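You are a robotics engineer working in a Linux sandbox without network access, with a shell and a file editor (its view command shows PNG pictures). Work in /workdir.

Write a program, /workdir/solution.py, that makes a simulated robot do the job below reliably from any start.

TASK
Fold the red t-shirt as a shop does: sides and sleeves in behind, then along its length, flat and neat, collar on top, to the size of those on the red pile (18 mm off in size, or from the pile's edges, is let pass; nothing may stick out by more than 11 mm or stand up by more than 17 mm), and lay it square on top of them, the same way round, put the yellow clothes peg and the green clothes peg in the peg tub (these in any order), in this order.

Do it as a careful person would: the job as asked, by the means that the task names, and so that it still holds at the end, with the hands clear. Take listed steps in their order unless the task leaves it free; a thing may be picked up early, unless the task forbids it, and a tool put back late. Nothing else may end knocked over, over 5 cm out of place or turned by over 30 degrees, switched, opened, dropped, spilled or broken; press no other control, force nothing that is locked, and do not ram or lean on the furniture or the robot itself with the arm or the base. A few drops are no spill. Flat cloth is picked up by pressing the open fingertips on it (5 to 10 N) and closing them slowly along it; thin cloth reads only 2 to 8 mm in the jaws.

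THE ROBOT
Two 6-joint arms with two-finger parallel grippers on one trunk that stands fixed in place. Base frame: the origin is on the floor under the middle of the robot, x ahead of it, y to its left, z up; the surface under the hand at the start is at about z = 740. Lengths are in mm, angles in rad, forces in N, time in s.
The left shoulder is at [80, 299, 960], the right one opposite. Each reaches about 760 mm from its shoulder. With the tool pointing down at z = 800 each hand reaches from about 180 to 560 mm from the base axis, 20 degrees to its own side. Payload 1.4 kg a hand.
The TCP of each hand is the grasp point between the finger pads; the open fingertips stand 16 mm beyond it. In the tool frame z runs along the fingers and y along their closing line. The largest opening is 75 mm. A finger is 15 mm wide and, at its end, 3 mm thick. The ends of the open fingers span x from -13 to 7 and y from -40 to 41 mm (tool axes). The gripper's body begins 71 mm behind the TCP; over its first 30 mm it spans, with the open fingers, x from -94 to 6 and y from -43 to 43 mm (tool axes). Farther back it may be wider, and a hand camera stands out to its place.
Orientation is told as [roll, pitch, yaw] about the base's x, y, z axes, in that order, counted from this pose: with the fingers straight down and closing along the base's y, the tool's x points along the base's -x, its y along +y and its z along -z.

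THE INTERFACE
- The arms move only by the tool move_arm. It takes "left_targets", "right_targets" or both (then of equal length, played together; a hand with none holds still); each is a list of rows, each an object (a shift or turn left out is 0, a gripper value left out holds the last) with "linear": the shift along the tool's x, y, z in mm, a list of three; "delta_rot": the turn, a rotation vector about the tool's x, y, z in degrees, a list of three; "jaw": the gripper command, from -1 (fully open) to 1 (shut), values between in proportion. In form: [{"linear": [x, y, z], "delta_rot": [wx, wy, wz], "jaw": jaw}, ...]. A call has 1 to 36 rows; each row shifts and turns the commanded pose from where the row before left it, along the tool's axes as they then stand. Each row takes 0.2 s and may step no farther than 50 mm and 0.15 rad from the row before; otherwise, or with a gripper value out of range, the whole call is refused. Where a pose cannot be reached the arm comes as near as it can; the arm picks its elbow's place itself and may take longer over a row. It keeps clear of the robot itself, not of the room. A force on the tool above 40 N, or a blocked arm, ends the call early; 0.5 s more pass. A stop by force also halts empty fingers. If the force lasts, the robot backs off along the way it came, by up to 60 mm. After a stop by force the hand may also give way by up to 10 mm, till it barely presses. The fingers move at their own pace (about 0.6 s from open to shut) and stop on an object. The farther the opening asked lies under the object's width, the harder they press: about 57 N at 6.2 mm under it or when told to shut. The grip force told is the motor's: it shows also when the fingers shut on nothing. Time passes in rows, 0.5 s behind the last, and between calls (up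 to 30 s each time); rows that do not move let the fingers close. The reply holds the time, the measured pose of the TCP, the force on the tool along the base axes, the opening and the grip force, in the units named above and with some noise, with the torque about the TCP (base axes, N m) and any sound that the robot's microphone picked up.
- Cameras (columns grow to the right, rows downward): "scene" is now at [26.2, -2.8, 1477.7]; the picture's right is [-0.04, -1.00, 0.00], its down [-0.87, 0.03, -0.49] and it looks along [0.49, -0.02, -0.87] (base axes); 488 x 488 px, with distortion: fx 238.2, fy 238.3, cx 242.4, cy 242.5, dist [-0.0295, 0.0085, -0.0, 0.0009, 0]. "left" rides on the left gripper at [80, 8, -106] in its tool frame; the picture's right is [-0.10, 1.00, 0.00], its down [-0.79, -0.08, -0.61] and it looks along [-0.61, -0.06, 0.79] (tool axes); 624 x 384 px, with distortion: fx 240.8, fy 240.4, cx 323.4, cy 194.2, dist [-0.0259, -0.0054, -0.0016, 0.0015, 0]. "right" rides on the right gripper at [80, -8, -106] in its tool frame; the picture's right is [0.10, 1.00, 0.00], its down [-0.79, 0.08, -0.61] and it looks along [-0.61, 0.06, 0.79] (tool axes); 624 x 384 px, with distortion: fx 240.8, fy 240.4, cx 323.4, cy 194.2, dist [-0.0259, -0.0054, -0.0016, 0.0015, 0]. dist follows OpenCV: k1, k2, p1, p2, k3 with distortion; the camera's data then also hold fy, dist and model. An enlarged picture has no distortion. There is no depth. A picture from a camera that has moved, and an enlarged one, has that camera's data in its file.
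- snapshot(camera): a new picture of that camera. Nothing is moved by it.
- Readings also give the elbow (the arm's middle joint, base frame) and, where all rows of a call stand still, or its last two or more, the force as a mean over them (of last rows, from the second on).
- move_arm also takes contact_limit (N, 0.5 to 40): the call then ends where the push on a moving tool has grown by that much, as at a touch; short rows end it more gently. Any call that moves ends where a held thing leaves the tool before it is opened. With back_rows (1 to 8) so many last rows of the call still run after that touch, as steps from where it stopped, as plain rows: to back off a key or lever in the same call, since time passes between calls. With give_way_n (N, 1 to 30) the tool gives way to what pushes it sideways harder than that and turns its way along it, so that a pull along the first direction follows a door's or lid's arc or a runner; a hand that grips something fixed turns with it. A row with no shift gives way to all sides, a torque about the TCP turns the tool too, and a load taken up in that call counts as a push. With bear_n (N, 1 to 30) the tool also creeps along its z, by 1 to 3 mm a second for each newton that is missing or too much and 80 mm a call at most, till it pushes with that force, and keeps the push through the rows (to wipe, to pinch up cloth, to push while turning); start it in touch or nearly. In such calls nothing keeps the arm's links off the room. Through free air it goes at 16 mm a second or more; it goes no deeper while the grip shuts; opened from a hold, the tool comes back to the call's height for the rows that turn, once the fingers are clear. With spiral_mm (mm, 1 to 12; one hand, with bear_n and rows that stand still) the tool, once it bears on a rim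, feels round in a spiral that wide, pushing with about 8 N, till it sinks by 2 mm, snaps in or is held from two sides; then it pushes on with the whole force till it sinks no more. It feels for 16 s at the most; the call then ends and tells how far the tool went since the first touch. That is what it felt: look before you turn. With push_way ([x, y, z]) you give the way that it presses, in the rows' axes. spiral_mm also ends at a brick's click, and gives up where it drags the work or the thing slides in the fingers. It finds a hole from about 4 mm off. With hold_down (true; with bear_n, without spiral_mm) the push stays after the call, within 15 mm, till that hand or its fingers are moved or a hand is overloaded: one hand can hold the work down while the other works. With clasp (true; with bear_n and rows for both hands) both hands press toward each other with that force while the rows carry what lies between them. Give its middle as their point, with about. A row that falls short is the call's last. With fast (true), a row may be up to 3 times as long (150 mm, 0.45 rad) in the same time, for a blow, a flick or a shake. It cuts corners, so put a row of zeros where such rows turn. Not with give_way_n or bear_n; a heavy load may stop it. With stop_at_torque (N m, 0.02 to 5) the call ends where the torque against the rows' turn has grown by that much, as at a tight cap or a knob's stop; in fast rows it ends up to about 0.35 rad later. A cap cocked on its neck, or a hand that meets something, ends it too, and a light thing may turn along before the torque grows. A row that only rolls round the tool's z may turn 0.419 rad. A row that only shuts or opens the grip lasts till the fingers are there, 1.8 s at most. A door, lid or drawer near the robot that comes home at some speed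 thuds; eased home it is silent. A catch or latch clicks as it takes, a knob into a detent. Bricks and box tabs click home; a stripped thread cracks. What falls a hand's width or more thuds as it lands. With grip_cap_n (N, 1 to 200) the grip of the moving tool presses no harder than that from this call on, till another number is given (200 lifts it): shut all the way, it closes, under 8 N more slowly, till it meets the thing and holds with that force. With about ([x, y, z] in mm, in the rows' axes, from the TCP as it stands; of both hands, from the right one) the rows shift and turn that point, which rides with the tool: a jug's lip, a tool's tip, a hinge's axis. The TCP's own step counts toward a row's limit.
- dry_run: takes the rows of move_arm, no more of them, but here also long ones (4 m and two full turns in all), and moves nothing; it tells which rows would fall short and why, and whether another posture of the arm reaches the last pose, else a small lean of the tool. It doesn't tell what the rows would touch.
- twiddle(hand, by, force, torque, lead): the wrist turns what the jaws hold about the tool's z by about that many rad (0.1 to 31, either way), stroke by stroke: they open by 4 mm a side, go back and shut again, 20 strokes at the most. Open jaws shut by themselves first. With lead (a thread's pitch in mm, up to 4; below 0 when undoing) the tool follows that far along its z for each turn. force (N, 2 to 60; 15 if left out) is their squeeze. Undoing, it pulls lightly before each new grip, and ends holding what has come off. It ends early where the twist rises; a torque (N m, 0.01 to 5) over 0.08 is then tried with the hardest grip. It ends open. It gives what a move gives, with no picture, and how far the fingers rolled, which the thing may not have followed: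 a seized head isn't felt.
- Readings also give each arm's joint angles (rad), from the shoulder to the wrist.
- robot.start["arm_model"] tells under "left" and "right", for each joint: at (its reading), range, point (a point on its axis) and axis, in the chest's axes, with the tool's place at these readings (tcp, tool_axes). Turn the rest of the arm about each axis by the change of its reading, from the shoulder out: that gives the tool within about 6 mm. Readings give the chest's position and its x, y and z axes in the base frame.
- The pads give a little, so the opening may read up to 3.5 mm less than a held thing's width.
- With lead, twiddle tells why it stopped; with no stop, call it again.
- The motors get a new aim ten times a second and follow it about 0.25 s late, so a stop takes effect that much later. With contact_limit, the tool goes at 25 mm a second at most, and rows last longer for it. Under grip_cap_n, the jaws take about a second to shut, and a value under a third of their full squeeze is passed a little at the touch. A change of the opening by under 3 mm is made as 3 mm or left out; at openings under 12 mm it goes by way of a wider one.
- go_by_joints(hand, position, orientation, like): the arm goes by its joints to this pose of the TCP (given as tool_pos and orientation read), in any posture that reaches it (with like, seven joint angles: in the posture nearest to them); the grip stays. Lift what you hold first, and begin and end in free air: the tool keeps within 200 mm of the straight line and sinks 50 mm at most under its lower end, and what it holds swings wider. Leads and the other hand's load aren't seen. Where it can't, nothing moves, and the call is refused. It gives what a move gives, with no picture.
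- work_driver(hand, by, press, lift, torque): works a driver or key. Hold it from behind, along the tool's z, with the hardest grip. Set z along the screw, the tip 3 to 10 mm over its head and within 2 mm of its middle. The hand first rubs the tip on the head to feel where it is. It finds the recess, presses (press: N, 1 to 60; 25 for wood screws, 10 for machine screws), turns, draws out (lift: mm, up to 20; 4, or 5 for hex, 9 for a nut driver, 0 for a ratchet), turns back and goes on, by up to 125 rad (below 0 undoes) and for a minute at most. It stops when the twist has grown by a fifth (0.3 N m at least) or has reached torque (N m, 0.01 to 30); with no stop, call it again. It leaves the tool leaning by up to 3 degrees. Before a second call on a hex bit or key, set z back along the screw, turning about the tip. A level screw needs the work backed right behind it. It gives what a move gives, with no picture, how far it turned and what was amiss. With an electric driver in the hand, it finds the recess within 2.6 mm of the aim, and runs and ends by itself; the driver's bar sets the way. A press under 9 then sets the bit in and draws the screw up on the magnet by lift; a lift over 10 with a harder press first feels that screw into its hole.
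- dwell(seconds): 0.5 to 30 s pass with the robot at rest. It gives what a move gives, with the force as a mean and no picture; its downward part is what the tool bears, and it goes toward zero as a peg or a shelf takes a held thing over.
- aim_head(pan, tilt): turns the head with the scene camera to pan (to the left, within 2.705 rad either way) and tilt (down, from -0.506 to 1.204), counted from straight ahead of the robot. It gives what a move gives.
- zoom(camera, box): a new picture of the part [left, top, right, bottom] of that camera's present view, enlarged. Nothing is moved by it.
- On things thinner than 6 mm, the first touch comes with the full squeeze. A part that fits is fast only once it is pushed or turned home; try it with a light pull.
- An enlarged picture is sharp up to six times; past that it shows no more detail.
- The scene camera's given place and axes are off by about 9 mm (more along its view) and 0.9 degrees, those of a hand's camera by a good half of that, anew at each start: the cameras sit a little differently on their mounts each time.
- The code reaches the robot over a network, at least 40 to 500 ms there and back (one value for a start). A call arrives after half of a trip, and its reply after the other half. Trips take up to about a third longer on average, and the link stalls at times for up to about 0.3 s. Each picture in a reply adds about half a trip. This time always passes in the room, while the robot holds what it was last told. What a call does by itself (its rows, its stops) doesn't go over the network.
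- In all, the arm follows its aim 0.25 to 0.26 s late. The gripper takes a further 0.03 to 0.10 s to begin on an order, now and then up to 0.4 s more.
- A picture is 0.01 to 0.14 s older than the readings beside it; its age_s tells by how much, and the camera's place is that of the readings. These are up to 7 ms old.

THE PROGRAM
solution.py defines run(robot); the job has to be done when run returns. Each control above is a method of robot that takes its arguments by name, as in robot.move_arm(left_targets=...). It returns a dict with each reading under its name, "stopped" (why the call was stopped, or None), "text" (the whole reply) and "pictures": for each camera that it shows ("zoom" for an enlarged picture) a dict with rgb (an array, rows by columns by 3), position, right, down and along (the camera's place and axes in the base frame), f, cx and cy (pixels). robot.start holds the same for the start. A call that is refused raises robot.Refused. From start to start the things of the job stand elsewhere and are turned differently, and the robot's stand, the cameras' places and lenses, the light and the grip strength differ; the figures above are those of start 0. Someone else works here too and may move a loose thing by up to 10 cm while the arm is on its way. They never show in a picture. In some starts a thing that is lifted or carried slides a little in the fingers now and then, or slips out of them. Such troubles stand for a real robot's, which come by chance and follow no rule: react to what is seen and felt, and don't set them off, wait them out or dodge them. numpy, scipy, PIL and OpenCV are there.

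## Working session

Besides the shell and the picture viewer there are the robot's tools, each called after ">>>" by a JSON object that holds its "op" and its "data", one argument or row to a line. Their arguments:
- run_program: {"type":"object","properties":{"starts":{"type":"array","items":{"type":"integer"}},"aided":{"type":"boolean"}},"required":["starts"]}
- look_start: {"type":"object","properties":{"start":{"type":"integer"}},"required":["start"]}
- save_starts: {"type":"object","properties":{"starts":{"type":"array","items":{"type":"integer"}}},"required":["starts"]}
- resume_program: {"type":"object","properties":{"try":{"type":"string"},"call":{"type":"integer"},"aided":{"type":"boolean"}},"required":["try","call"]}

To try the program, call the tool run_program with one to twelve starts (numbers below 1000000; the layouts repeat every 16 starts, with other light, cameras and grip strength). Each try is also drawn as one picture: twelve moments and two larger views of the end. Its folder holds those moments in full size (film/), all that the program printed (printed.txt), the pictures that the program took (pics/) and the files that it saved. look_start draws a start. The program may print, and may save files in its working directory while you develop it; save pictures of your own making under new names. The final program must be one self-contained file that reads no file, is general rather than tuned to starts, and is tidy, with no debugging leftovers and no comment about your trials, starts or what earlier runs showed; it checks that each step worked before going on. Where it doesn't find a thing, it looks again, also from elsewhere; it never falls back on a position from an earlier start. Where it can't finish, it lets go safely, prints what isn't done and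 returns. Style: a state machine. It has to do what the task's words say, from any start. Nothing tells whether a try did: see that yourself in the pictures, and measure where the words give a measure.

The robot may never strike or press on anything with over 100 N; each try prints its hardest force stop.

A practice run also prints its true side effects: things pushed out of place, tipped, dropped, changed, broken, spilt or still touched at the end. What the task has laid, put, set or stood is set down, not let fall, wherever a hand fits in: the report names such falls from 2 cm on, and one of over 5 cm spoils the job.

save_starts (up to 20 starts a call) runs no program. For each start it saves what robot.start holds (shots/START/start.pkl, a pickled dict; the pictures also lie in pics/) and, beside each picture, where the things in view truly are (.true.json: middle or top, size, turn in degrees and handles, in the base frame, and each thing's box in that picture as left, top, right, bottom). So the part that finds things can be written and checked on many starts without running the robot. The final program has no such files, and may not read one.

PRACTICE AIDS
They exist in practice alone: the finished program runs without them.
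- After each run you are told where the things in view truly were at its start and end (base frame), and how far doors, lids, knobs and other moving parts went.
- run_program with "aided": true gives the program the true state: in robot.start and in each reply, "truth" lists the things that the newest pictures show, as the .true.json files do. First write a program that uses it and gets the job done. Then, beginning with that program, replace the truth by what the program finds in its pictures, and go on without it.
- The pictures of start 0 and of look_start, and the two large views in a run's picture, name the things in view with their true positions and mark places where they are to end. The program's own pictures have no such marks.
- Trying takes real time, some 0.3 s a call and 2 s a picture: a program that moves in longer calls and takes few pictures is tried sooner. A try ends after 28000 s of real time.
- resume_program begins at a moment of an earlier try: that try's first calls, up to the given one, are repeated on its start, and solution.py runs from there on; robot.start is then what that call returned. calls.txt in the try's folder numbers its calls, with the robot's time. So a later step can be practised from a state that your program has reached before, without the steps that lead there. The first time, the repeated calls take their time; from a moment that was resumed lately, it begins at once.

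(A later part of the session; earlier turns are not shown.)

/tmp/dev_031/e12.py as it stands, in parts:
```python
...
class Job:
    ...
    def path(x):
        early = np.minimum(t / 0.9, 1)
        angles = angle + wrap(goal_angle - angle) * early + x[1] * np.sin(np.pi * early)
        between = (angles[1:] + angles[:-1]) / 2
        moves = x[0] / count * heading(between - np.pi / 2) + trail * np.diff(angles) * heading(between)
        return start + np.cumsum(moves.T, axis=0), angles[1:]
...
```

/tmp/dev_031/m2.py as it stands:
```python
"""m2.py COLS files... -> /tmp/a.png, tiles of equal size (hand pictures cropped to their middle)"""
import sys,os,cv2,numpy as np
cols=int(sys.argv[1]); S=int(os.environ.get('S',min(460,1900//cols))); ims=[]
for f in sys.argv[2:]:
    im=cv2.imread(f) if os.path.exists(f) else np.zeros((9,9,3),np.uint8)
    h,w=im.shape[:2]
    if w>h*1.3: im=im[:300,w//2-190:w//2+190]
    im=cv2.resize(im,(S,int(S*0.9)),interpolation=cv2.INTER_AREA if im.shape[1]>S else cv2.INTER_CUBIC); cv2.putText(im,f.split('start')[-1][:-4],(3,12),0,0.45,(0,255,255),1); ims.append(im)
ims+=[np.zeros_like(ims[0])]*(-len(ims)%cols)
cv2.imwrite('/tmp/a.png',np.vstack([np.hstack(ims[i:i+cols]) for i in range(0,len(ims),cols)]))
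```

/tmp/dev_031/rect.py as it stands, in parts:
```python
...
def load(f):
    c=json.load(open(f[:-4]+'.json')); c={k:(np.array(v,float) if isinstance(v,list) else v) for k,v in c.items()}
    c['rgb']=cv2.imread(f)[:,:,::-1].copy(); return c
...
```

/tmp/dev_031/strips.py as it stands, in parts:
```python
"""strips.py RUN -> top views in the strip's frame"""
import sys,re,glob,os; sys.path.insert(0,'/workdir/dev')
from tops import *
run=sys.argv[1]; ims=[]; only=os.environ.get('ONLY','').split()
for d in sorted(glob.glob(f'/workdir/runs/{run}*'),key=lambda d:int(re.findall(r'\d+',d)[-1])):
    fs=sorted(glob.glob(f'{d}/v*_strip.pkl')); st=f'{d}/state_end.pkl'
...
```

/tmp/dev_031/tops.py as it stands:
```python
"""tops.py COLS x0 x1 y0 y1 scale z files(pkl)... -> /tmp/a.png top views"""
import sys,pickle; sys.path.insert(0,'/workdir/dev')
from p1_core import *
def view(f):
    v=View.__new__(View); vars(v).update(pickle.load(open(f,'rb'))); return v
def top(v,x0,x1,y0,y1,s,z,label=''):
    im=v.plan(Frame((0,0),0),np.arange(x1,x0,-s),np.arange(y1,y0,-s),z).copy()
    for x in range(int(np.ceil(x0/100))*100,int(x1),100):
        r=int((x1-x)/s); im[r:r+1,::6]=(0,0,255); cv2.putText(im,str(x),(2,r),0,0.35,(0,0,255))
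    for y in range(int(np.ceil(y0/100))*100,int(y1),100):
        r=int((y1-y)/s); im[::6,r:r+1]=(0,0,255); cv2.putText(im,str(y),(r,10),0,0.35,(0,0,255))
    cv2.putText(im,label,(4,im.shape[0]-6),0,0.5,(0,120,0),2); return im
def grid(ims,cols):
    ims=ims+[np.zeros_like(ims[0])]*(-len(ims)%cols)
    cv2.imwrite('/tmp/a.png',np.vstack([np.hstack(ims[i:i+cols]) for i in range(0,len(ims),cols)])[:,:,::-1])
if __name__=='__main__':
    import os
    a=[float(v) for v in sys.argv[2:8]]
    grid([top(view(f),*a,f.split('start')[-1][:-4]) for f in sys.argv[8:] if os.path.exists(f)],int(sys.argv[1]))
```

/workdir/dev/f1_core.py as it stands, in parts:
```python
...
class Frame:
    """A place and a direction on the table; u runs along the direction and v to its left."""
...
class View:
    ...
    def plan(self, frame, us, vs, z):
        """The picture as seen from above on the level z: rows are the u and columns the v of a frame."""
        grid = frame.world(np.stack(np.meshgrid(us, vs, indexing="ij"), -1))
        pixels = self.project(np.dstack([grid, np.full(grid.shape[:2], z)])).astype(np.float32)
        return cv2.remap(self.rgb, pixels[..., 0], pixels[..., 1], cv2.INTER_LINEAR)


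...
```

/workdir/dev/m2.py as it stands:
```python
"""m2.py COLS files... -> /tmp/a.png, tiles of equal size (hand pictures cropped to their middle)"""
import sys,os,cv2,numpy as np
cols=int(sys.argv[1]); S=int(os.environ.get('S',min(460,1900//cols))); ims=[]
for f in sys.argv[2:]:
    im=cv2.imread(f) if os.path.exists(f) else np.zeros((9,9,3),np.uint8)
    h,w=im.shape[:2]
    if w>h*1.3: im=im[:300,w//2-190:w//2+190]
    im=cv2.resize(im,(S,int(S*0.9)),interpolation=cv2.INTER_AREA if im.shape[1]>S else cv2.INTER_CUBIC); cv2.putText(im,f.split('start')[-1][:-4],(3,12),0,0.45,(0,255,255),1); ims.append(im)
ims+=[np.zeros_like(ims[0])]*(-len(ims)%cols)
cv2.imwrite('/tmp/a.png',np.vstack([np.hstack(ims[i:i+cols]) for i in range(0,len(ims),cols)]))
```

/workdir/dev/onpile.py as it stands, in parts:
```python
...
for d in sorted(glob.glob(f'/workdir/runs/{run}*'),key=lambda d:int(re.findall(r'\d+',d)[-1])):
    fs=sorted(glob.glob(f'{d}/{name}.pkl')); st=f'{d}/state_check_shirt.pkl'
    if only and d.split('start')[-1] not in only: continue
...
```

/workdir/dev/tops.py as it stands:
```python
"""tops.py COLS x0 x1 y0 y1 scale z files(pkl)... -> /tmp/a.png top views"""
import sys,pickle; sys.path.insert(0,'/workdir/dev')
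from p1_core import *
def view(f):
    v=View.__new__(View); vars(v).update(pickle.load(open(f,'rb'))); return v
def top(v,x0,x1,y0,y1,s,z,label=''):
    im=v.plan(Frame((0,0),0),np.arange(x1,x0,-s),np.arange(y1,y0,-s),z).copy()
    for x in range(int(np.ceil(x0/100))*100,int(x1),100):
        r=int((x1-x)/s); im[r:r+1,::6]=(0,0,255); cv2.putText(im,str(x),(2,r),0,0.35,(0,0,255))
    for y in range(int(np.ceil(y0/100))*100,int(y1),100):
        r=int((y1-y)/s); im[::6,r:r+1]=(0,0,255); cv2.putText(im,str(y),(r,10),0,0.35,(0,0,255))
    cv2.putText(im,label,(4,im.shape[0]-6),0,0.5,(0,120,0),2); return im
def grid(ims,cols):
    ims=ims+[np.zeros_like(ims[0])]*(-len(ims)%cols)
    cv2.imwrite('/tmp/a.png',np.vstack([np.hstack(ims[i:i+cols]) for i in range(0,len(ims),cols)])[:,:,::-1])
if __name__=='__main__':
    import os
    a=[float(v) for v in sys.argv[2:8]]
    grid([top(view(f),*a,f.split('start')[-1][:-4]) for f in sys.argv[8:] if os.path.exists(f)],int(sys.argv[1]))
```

View /tmp/strips.png

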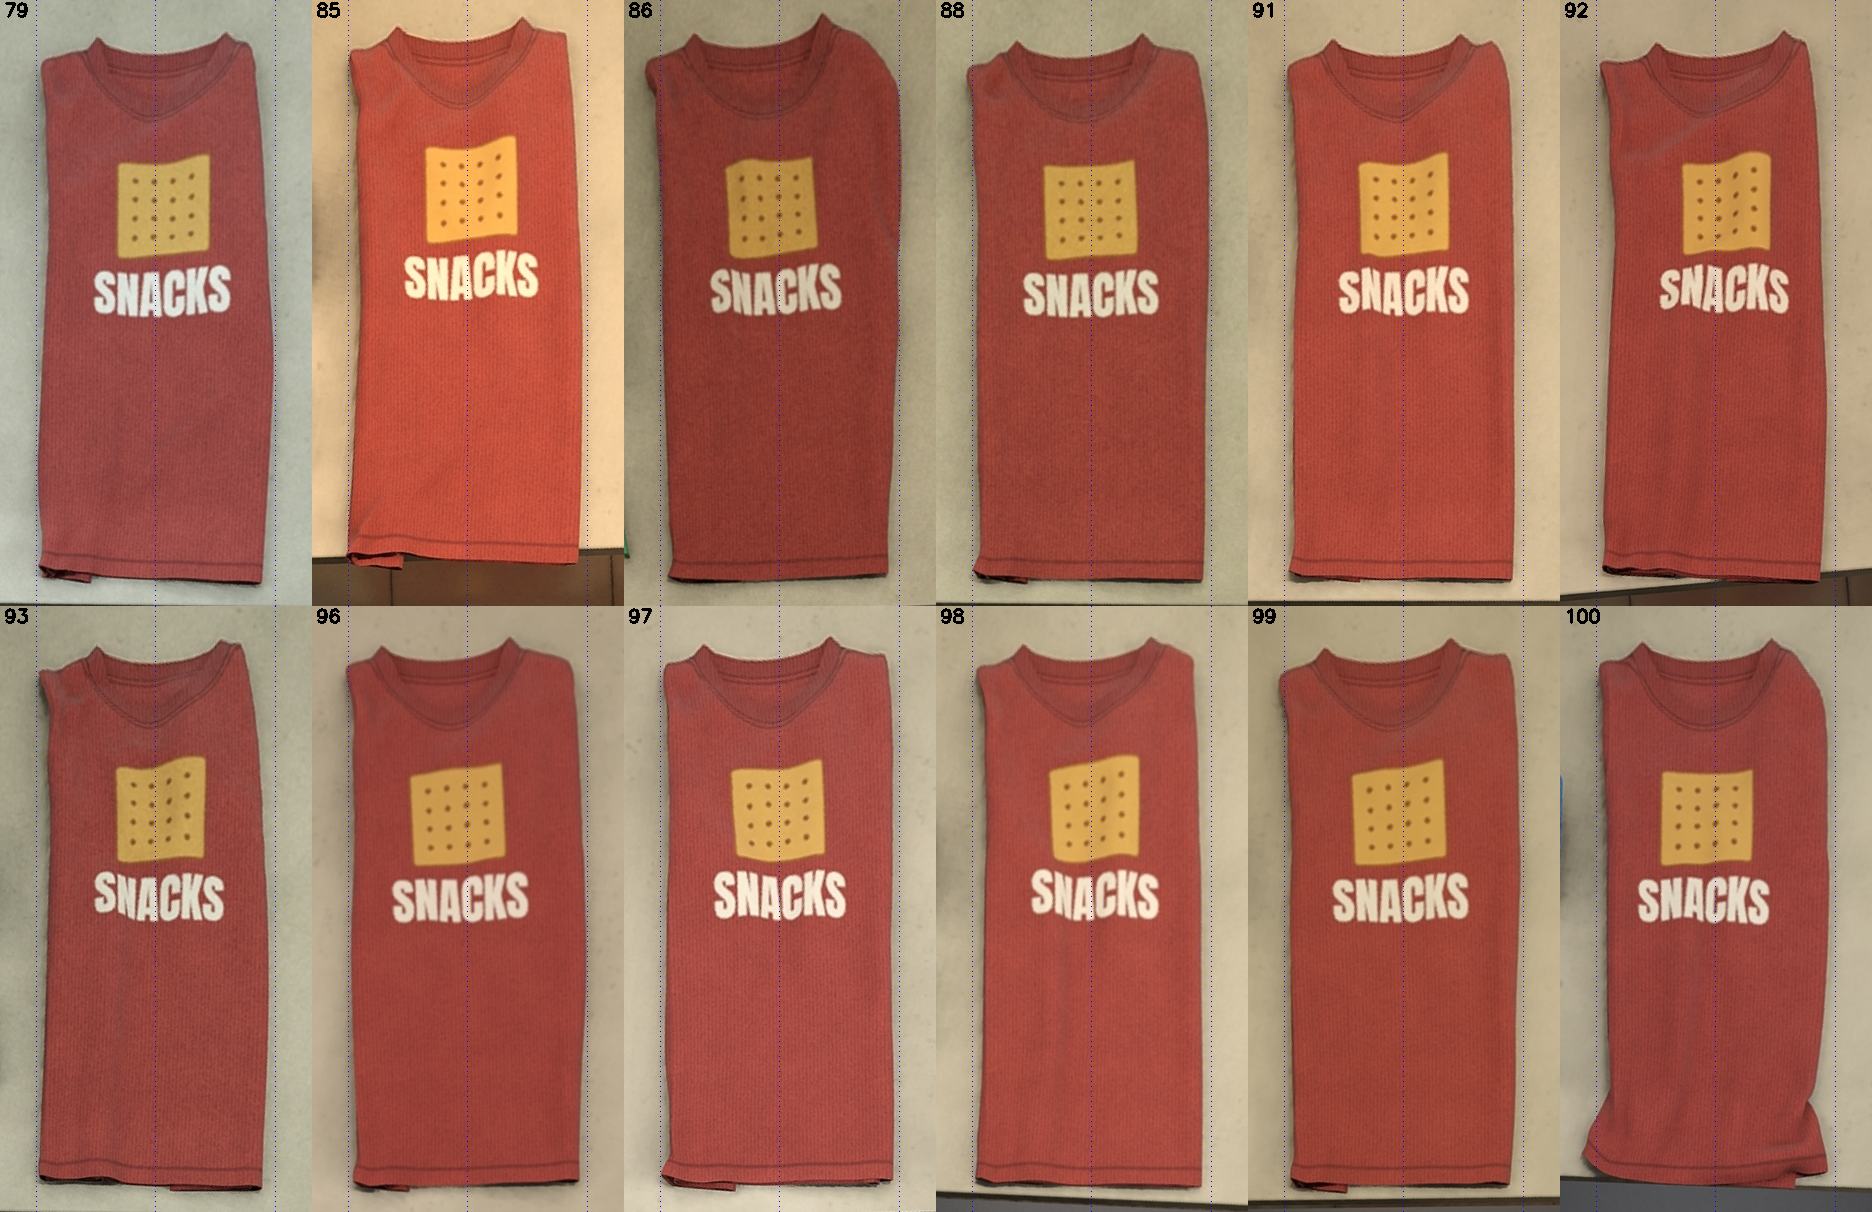

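```bash
cd /workdir; cat dev/strips.py; cat > dev/lanev.py <<'E'
"""lanev.py RUN NAME [z] -> top views in the lane's frame"""
import sys,re,glob,os; sys.path.insert(0,'/workdir/dev')
from tops import *
run=sys.argv[1]; name=sys.argv[2]; z=float(sys.argv[3]) if len(sys.argv)>3 else 743; ims=[]
only=os.environ.get('ONLY','').split()
for d in sorted(glob.glob(f'/workdir/runs/{run}*'),key=lambda d:int(re.findall(r'\d+',d)[-1])):
    st=f'{d}/state_fold_sides.pkl'
    if only and d.split('start')[-1] not in only: continue
    for f in sorted(glob.glob(f'{d}/{name}.pkl')):
        p=pickle.load(open(st,'rb'))['job']['lane'][1]; F=Frame(p['origin'],p['angle']); s=float(os.environ.get('S',1.15))
        im=view(f).plan(F,np.arange(580,-60,-s),np.arange(150,-200,-s),z).copy()
        for v in (100,0,-100): cv2.line(im,(int((150-v)/s),0),(int((150-v)/s),2000),(0,0,255),1)
        cv2.putText(im,d.split('start')[-1]+' '+os.path.basename(f)[:-4],(4,16),0,0.6,(0,0,0),2); ims.append(im)
grid(ims,min(int(os.environ.get('C',6)),len(ims)))
E
python3 dev/lanev.py 036 turn3B
```

```text
"""strips.py RUN -> top views in the strip's frame"""
import sys,re,glob,os; sys.path.insert(0,'/workdir/dev')
from tops import *
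run=sys.argv[1]; ims=[]; only=os.environ.get('ONLY','').split()
for d in sorted(glob.glob(f'/workdir/runs/{run}*'),key=lambda d:int(re.findall(r'\d+',d)[-1])):
    fs=sorted(glob.glob(f'{d}/v*_strip.pkl')); st=f'{d}/state_end.pkl'
    if only and d.split('start')[-1] not in only: continue
    if not fs or not os.path.exists(st): continue
    p=pickle.load(open(st,'rb'))['job']['strip'][1]['frame'][1]; F=Frame(p['origin'],p['angle']); s=float(os.environ.get('S',0.9))
    im=view(fs[-1]).plan(F,np.arange(520,-25,-s),np.arange(140,-140,-s),747).copy()
    for v in (-107.5,0,107.5): im[::5,int((140-v)/s)]=(0,0,255)
    cv2.putText(im,d.split('start')[-1],(4,16),0,0.6,(0,0,0),2); ims.append(im)
grid(ims,min(6,len(ims)))
```

View /tmp/a.png

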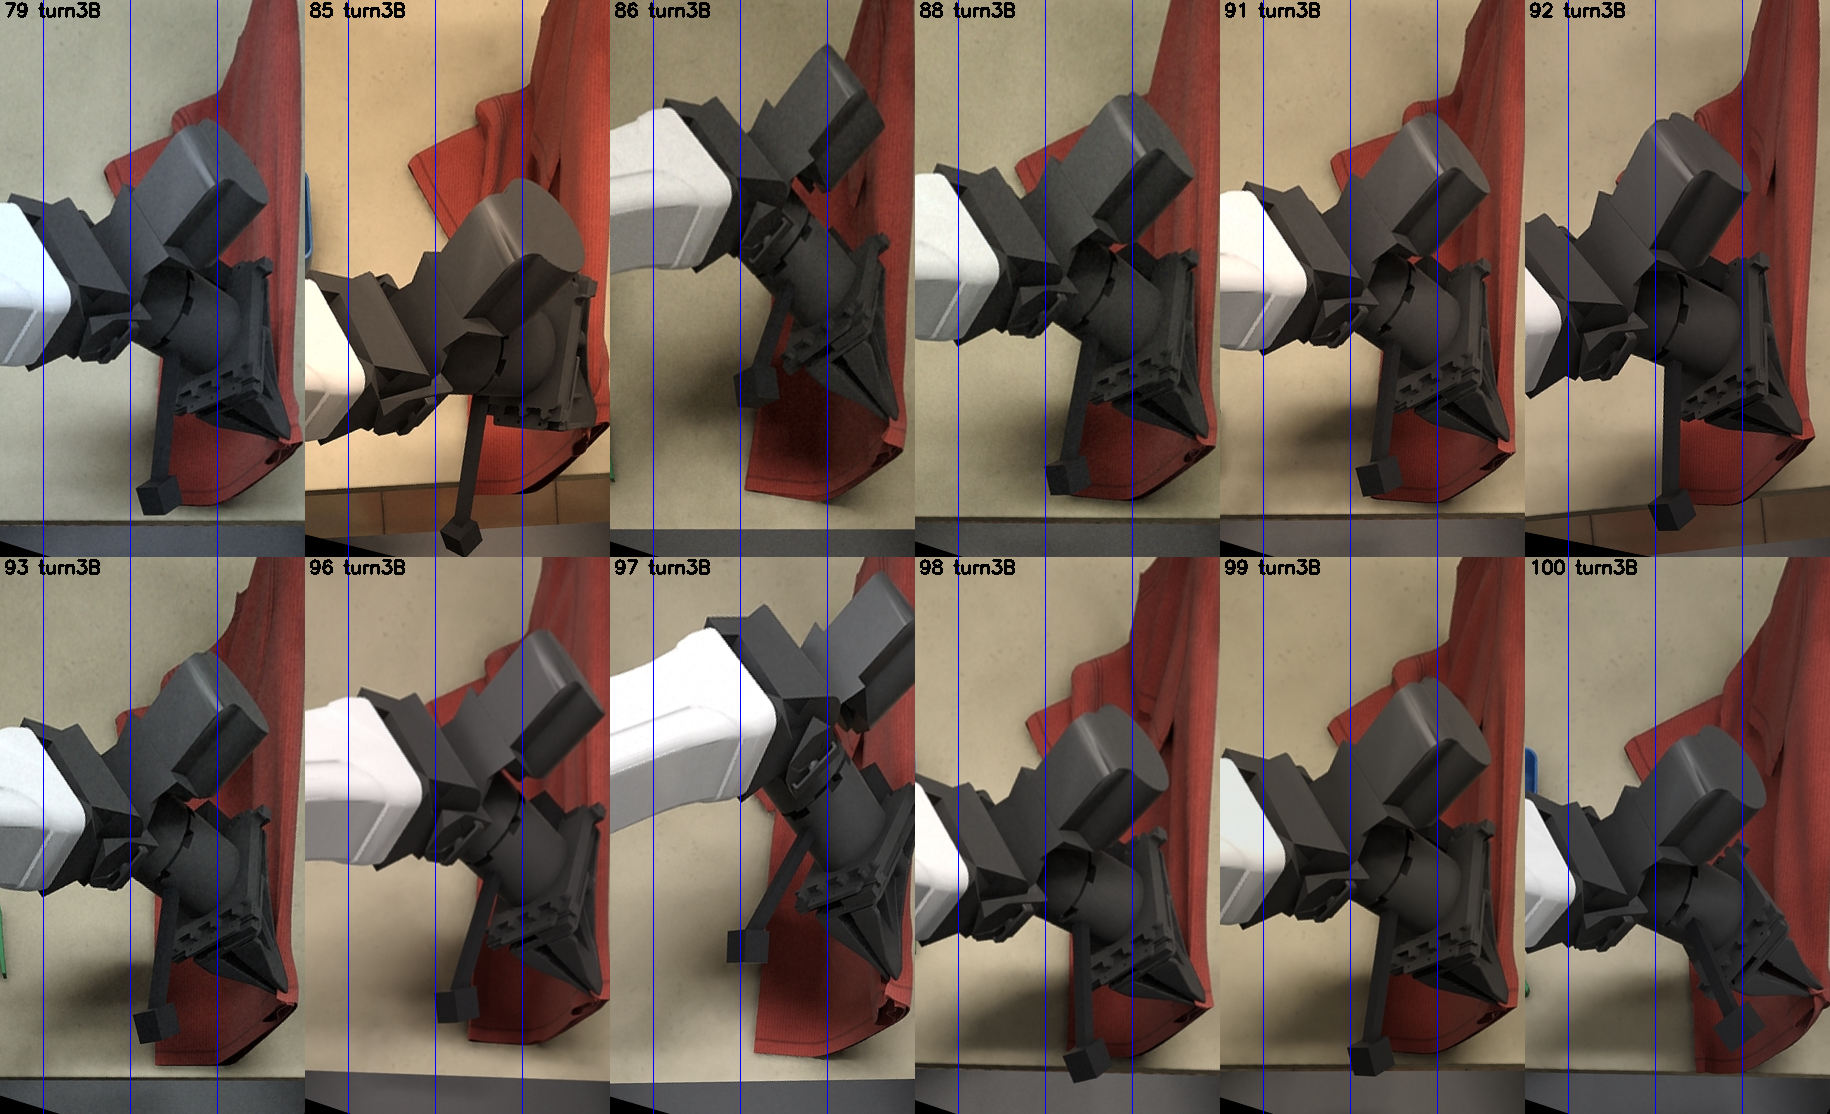

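```bash
cd /workdir; cat dev/sides.py; python3 dev/sides.py 036 side1; for s in 100 85 86 92 96; do grep -E "^TRU up" runs/036_start$s/log.txt | grep -v "[ABC]0 " | cut -c1-200; done
```

```text
"""sides.py RUN NAME: side views, rectified onto the pile's middle plane"""
import sys,re,glob,os; sys.path.insert(0,'/workdir/dev')
from tops import *
ims=[]
for d in sorted(glob.glob(f'/workdir/runs/{sys.argv[1]}*'),key=lambda d:int(re.findall(r'\d+',d)[-1])):
    f=f'{d}/{sys.argv[2]}.pkl'
    if not os.path.exists(f): continue
    p=pickle.load(open(f'{d}/state_check_shirt.pkl','rb'))['job']['pile'][1]; F=Frame(p['origin'],p['angle']); v=view(f); s=0.6
    us,zs=np.arange(190,-190,-s),np.arange(850,715,-s); U,Z=np.meshgrid(us,zs)
    P=np.dstack([F.world(np.stack([U,0*U+float(os.environ.get('V',40))],-1)),Z]); px=v.project(P).astype(np.float32)
    im=cv2.remap(v.rgb,px[...,0],px[...,1],cv2.INTER_CUBIC)
    for z in (781,802,819): im[int((850-z)/s),::6]=(0,0,255)
    cv2.putText(im,d.split('start')[-1]+f' cam z {v.place[2]:.0f}',(4,16),0,0.6,(0,0,0),2); ims.append(im)
grid(ims,3)
TRU up0A own [[6, 109, 343], [-6, 91, 151], [382, 104, 59], [390, 137, 255]] neck [463, 116, 339] top 429.0 hands [12, 113, 399] [450, 114, 424]
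TRU up1B own [[8, 121, 341], [4, 103, 149], [390, 115, 64], [397, 142, 259]] neck [469, 122, 344] top 434.0 hands [14, 123, 398] [453, 123, 429]
TRU up2C own [[5, 147, 331], [-3, 133, 139], [381, 149, 43], [393, 173, 238]] neck [467, 151, 321] top 411.0 hands [15, 147, 387] [454, 149, 407]
TRU up3B own [[2, 122, 342], [1, 106, 149], [385, 121, 61], [394, 144, 256]] neck [468, 126, 339] top 430.0 hands [14, 123, 399] [453, 125, 426]
TRU up0B own [[10, 125, 343], [33, 96, 136], [426, 133, 70], [406, 140, 271]] neck [487, 142, 355] top 445.0 hands [18, 124, 400] [452, 126, 422]
TRU up1C own [[10, 151, 328], [31, 127, 124], [424, 143, 55], [408, 166, 255]] neck [488, 154, 338] top 429.0 hands [17, 150, 385] [452, 150, 408]
TRU up2A own [[11, 111, 346], [30, 81, 143], [421, 120, 68], [408, 128, 270]] neck [489, 123, 350] top 444.0 hands [19, 112, 403] [454, 113, 424]
TRU up3B own [[13, 121, 344], [31, 104, 139], [421, 143, 63], [409, 143, 266]] neck [491, 133, 345] top 439.0 hands [20, 122, 399] [455, 122, 419]
TRU up0C own [[6, 145, 326], [16, 160, 114], [402, 182, 36], [394, 201, 240]] neck [479, 176, 317] top 406.0 hands [30, 148, 387] [454, 157, 391]
TRU up1A own [[6, 112, 339], [24, 124, 126], [411, 136, 61], [399, 163, 263]] neck [480, 135, 342] top 432.0 hands [29, 115, 399] [452, 118, 417]
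TRU up2B own [[5, 119, 339], [27, 125, 126], [416, 143, 66], [402, 174, 266]] neck [480, 144, 347] top 436.0 hands [30, 123, 399] [451, 129, 419]
TRU up3B own [[5, 121, 338], [24, 129, 124], [412, 143, 60], [400, 174, 260]] neck [480, 144, 341] top 430.0 hands [29, 124, 397] [451, 130, 414]
TRU up0A own [[6, 115, 327], [13, 99, 131], [401, 121, 51], [404, 153, 268]] neck [477, 135, 331] top 435.0 hands [11, 113, 397] [454, 114, 420]
TRU up1B own [[7, 121, 328], [15, 94, 132], [405, 111, 53], [407, 165, 269]] neck [478, 141, 333] top 436.0 hands [12, 121, 397] [454, 124, 423]
TRU up2C own [[5, 144, 318], [8, 113, 125], [395, 131, 35], [402, 201, 250]] neck [471, 176, 311] top 413.0 hands [12, 148, 389] [454, 152, 402]
TRU up3B own [[6, 120, 328], [8, 99, 133], [393, 129, 44], [402, 161, 258]] neck [472, 155, 320] top 422.0 hands [10, 122, 398] [456, 125, 413]
TRU up0C own [[13, 154, 328], [31, 136, 115], [422, 146, 47], [399, 210, 239]] neck [493, 157, 329] top 417.0 hands [18, 149, 383] [452, 152, 399]
TRU up1A own [[13, 120, 344], [40, 88, 132], [432, 123, 76], [402, 172, 264]] neck [490, 140, 358] top 448.0 hands [17, 116, 398] [449, 120, 426]
TRU up2B own [[14, 126, 342], [39, 112, 129], [432, 127, 72], [402, 175, 260]] neck [491, 145, 354] top 444.0 hands [18, 123, 396] [451, 127, 423]
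TRU up3B own [[15, 125, 341], [36, 111, 129], [427, 129, 64], [402, 175, 250]] neck [492, 146, 345] top 434.0 hands [18, 124, 395] [452, 128, 411]
```

View /tmp/a.png

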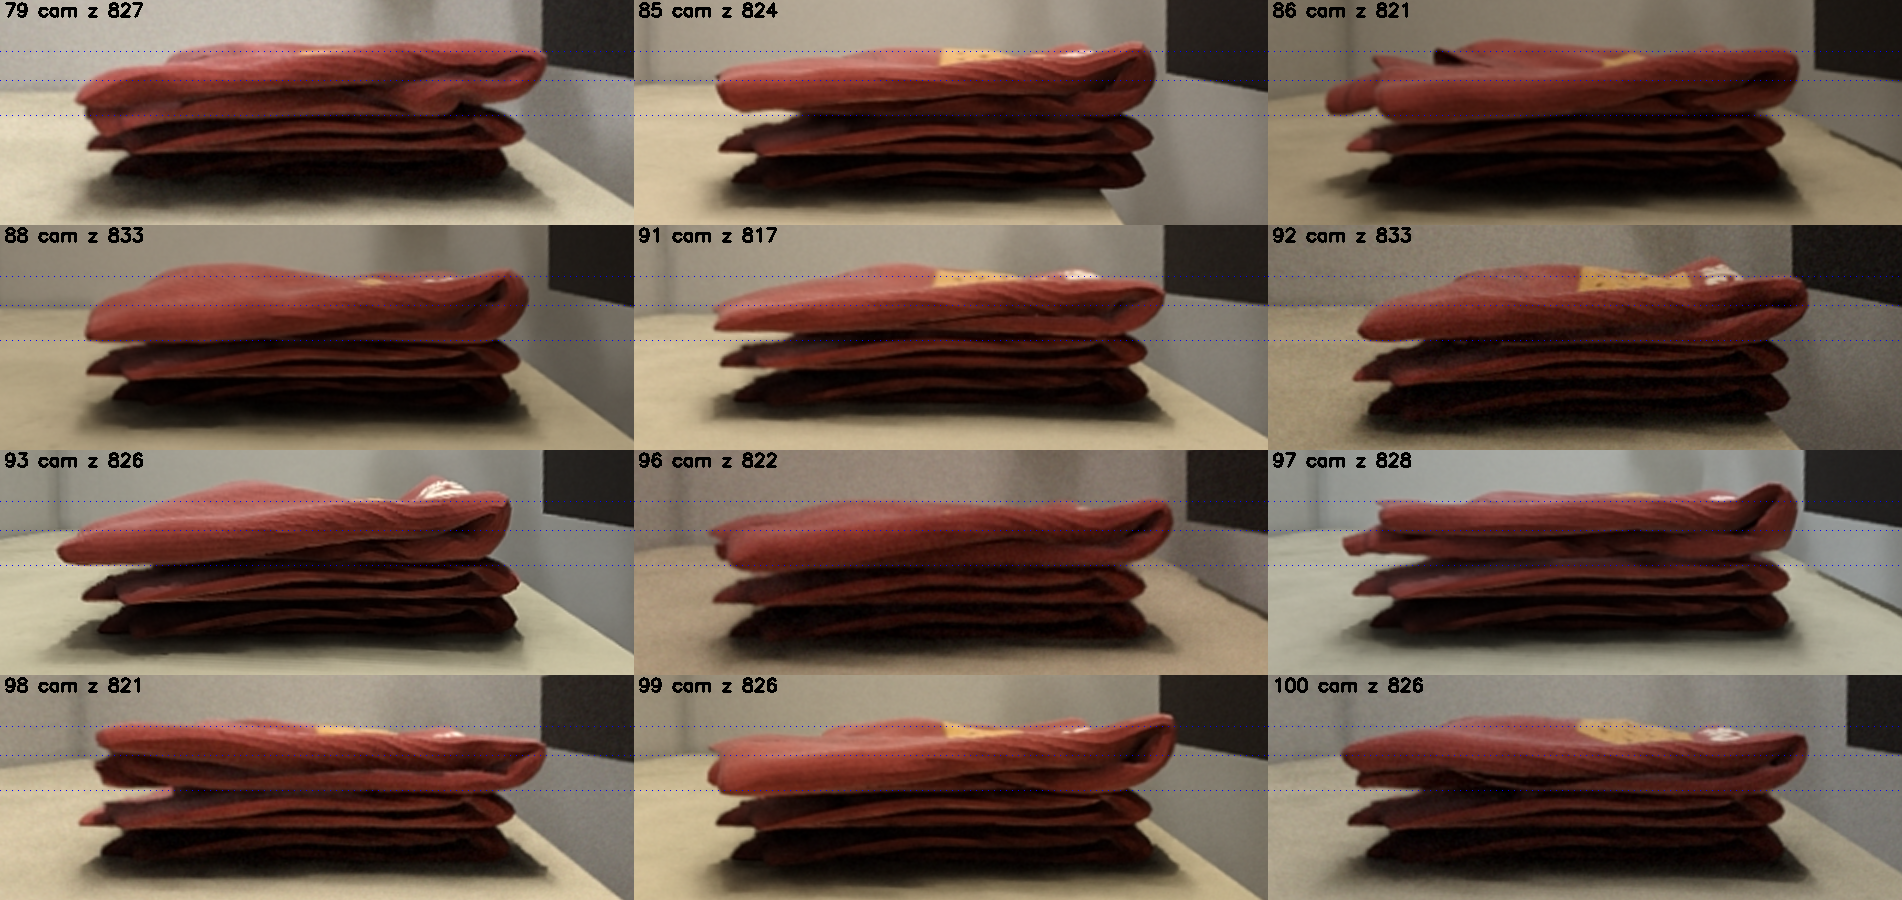

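```bash
cd /workdir; for s in 100 85 86 92 93 96 99 98 88 79 97 91; do echo "== $s"; sed -n '/===== take_shirt/,/===== fold_sides/p' runs/036_start$s/log.txt | grep -E "^pinch|^closed|^upper" | cut -c1-150; grep -E "^TRU up3B " runs/036_start$s/log.txt | cut -c1-190;  grep -E "^left at" runs/036_start$s/log.txt | sed -n '1p;7p;8p' | cut -c1-150; done | grep -v "closed right\|pinch right"; python3 dev/m2.py 4 runs/036_start{100,86,96,98}/up3B.jpg runs/036_start{100,86,96,98}/turn3B.jpg
```

```text
== 100
pinch left [ 246.1 -194.3  743.5] [33.2 -8.6]
closed left [-3.1 -0.7  2.8] 1.8 [ 1.4 -3.   9.2]
pinch left [ 250.1 -194.4  743.2] [33.2 -5.7]
closed left [-0.2  2.1  1.6] 3.6 [ 1.5 -0.8 11.3]
TRU up3B own [[2, 122, 342], [1, 106, 149], [385, 121, 61], [394, 144, 256]] neck [468, 126, 339] top 430.0 hands [14, 123, 399] [453, 125, 426]
left at [ 216.7   -7.  1139.3] err [ 1.1 -0.3 -1.1] w 3.3 tool z [ -7.  -65.8 -75. ]
left at [ 218.8    2.9 1138.9] err [ 3.3 -0.4 -1.4] w 3.3 tool z [ -6.2 -65.9 -74.9]
left at [ 216.3 -233.7  939.1] err [  1.3   3.  -13.8] w 3.3 tool z [ -8.1 -82.1 -56.5]
== 85
pinch left [ 300.1 -181.9  744.2] [-24.7  14.3]
closed left [-3.1  2.2  0.7] 2.8 [-2.8  3.7  8.6]
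upper [ 241.  -181.8  772.5] [ 670.9 -193.5] [ 664.5 -163.1] 3.899809944904495 1.0
TRU up3B own [[13, 121, 344], [31, 104, 139], [421, 143, 63], [409, 143, 266]] neck [491, 133, 345] top 439.0 hands [20, 122, 399] [455, 122, 419]
left at [380.4  48.  816.3] err [-2.5  2.2 -1.7] w 19.2 tool z [  -1.1    0.7 -100. ]
left at [ 260.5    7.2 1143. ] err [ 8.4 -1.2  2.6] w 2.8 tool z [ 20.9 -67.5 -70.8]
left at [ 242.7 -212.7  939.1] err [  4.8   8.4 -13.8] w 2.8 tool z [ 18.  -79.1 -58.4]
== 86
pinch left [ 209.7 -143.5  745.9] [ 11.4 -28.6]
closed left [-1.1  2.5  1.1] 2.8 [-1.9  3.2  9.6]
TRU up3B own [[5, 121, 338], [24, 129, 124], [412, 143, 60], [400, 174, 260]] neck [480, 144, 341] top 430.0 hands [29, 124, 397] [451, 130, 414]
left at [ 235.1   61.5 1127.4] err [ 3.6  0.4 -1.5] w 2.8 tool z [-14.3 -74.9 -64.7]
left at [ 234.    37.  1137.4] err [ 2.5  0.9 -3.5] w 2.5 tool z [-24.5 -77.5 -58.3]
left at [ 233.7 -202.   939.2] err [  2.7   1.9 -13.8] w 2.5 tool z [-44.4 -74.4 -49.9]
== 92
pinch left [298.2 -89.7 742.5] [ 1.5 -0. ]
closed left [-3.4  0.4  1.2] 2.9 [-1.2  2.3  8.1]
upper [215.  -89.6 799. ] [640.1 -80.7] [646.1 -44.4] 7.465311873927188 1.0
upper [215.  -89.6 845.1] [626.2 -47. ] [634.7 -40. ] 9.33275288674988 1.0
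TRU up3B own [[6, 120, 328], [8, 99, 133], [393, 129, 44], [402, 161, 258]] neck [472, 155, 320] top 422.0 hands [10, 122, 398] [456, 125, 413]
left at [368.9 131.1 816.8] err [-4.  -0.6 -1.3] w 18.7 tool z [  -0.8    0.2 -100. ]
left at [ 266.1   74.4 1128.6] err [ 5.4 -1.   0.4] w 2.9 tool z [ -1.9 -64.8 -76.1]
left at [ 243.4 -186.3  943.6] err [ 3.4  2.5 -9.4] w 2.9 tool z [ -4.9 -79.5 -60.5]
== 93
pinch left [ 244.6 -144.1  743.9] [  5.6 -11.5]
closed left [-2.9  1.5  1.2] 4.8 [-0.8 -0.4  8.1]
upper [ 230.5 -144.   772.5] [ 660.6 -144.9] [ 663.  -134.5] 1.287281222603343 1.0
TRU up3B own [[8, 125, 338], [16, 95, 128], [404, 101, 50], [408, 154, 263]] neck [484, 125, 326] top 430.0 hands [17, 123, 396] [452, 127, 415]
left at [347.1  68.6 815.4] err [-2.8  1.8 -2.8] w 16.8 tool z [  -1.2    0.5 -100. ]
left at [ 222.5   25.3 1139. ] err [ 7.  -0.8 -1.4] w 3.0 tool z [-14.5 -67.  -72.8]
left at [ 217.8 -198.9  939.2] err [  2.9   4.9 -13.8] w 3.0 tool z [-18.9 -79.1 -58.1]
== 96
pinch left [219.7  -9.  744.9] [ -2.  -20.1]
closed left [-2.3 -0.7  3.1] 3.1 [-1.7  1.8  9.9]
upper [215.   -9.  843.9] [616.4 -23.2] [635.5 -11.2] 2.3490681298750555 0.9876543209876543
upper [215.  -9. 894.] [609.5 -12.3] [591.4 -12.6] 4.688639004507858 0.9876543209876543
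TRU up3B own [[15, 125, 341], [36, 111, 129], [427, 129, 64], [402, 175, 250]] neck [492, 146, 345] top 434.0 hands [18, 124, 395] [452, 128, 411]
left at [ 223.1   61.8 1122.8] err [ 7.4  0.7 -5.6] w 2.7 tool z [-18.1 -79.7 -57.7]
left at [ 223.1   36.6 1134.7] err [ 7.5  0.5 -5.8] w 2.7 tool z [-19.8 -77.4 -60.2]
left at [ 223.  -203.3  939.9] err [  7.9   0.6 -13.2] w 2.7 tool z [-31.4 -76.  -56.9]
== 99
pinch left [ 255.2 -140.9  743.5] [ 0.2 -8.6]
closed left [-1.5  0.2  0.5] 3.0 [-0.9  1.7  7.9]
upper [ 224.2 -140.8  772.5] [ 658.2 -139.4] [ 656.7 -123.8] 3.364107811399172 1.0
TRU up3B own [[8, 135, 346], [22, 117, 129], [408, 142, 53], [401, 167, 255]] neck [484, 152, 332] top 425.0 hands [12, 124, 398] [455, 127, 410]
left at [346.3 233.6 816.9] err [-1.2  2.2 -1.2] w 19.2 tool z [  -0.7    0.6 -100. ]
left at [ 216.5   61.5 1126.3] err [ 4.9  0.4 -1.9] w 2.9 tool z [ -9.  -68.7 -72.1]
left at [ 214.9 -199.6  939.6] err [  3.9   4.2 -13.4] w 2.9 tool z [-13.7 -78.5 -60.4]
== 98
pinch left [ 261.9 -160.2  743.2] [11.7 -5.7]
closed left [-0.9  1.2  1.8] 3.2 [-3.5  6.5  7. ]
upper [ 229.8 -160.   772.5] [ 663.9 -158.5] [ 664.7 -142.1] 2.923046350701188 1.0
TRU up3B own [[11, 129, 339], [20, 111, 129], [407, 149, 53], [407, 156, 252]] neck [484, 148, 332] top 425.0 hands [13, 122, 398] [454, 124, 407]
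left at [373.6  70.4 814.6] err [-0.6  2.  -3.5] w 19.5 tool z [  -1.1    0.6 -100. ]
left at [ 216.3   24.  1140.1] err [ 4.8 -2.1 -0.1] w 3.1 tool z [ -6.6 -64.8 -75.9]
left at [ 214.2 -200.9  939.6] err [  3.2   3.  -13.4] w 3.1 tool z [ -8.  -80.5 -58.8]
== 88
pinch left [248.3   6.5 743.9] [ -0.3 -11.5]
closed left [-2.5  0.7  2.5] 4.8 [-0.5  0.7  9. ]
upper [215.    6.5 874.4] [601.3   4.7] [618.7  27.9] 7.037988876044582 1.0
upper [215.    6.5 927.7] [588.9  24.2] [586.6  40.3] 10.165735315998905 1.0
TRU up3B own [[10, 121, 342], [18, 105, 127], [407, 107, 47], [407, 153, 258]] neck [484, 120, 326] top 425.0 hands [16, 122, 398] [456, 125, 410]
left at [ 218.5   62.1 1124.4] err [ 2.9  1.  -4. ] w 4.4 tool z [-14.1 -68.4 -71.6]
left at [ 221.    35.3 1138.4] err [ 5.4 -0.9 -2. ] w 4.1 tool z [-13.7 -67.9 -72.1]
left at [ 217.9 -201.9  944.1] err [ 2.9  2.  -8.9] w 4.1 tool z [-18.4 -78.4 -59.2]
== 79
pinch left [263.6   9.3 743.2] [-1.  -5.7]
closed left [-1.8  0.3  2.1] 5.3 [-0.8  0.8  9.6]
upper [215.    9.4 879.6] [602.5   3.2] [617.9  35.8] 8.309266828752355 1.0
upper [215.    9.4 937.3] [585.2  31.1] [582.4  48.6] 10.725656257803243 1.0
TRU up3B own [[6, 121, 345], [14, 121, 134], [402, 110, 53], [403, 154, 268]] neck [482, 121, 330] top 436.0 hands [12, 121, 400] [453, 124, 424]
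left at [ 217.4   26.1 1137.5] err [ 5.8 -0.  -2.8] w 2.9 tool z [ -8.7 -63.2 -77. ]
left at [ 216.6   34.4 1139.5] err [ 5.  -1.7 -0.7] w 2.9 tool z [ -8.  -64.  -76.4]
left at [ 213.7 -200.4  942.8] err [  2.7   3.4 -10.2] w 2.9 tool z [ -9.4 -79.  -60.6]
== 97
pinch left [210.9 -82.8 745.9] [ -4.1 -28.6]
closed left [-1.6  0.6  1.8] 5.2 [ 2.8 -3.3  8.8]
TRU up3B own [[4, 115, 338], [13, 117, 134], [398, 146, 59], [393, 152, 251]] neck [478, 139, 337] top 427.0 hands [26, 125, 396] [453, 125, 414]
left at [ 231.8   37.6 1135.9] err [ 4.1  1.6 -4.8] w 2.5 tool z [-29.1 -78.  -55.4]
left at [ 231.1   38.5 1136.5] err [ 3.3  2.5 -4.2] w 2.7 tool z [-28.8 -78.3 -55.1]
left at [ 231.4 -201.3  941.5] err [  4.3   2.6 -11.5] w 2.7 tool z [-45.3 -69.4 -55.9]
== 91
pinch left [ 251.6 -140.2  743.9] [  6.2 -11.5]
closed left [-1.8 -0.2  1.9] 4.5 [-1.   0.3  8.4]
upper [ 228.5 -140.1  772.5] [ 658.5 -137.1] [ 659.4 -126.6] 2.8383406510595477 1.0
TRU up3B own [[8, 128, 337], [22, 116, 125], [412, 137, 55], [405, 155, 257]] neck [485, 150, 335] top 434.0 hands [16, 123, 397] [453, 126, 417]
left at [279.   74.2 816. ] err [-1.3  2.9 -2.1] w 19.0 tool z [-10.3   0.7 -99.5]
left at [ 221.5   35.9 1136.4] err [ 6.  -0.2 -4. ] w 3.9 tool z [-14.3 -68.  -72. ]
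left at [ 217.8 -201.9  940.7] err [  2.8   1.8 -12.3] w 3.9 tool z [-18.8 -79.4 -57.8]
```

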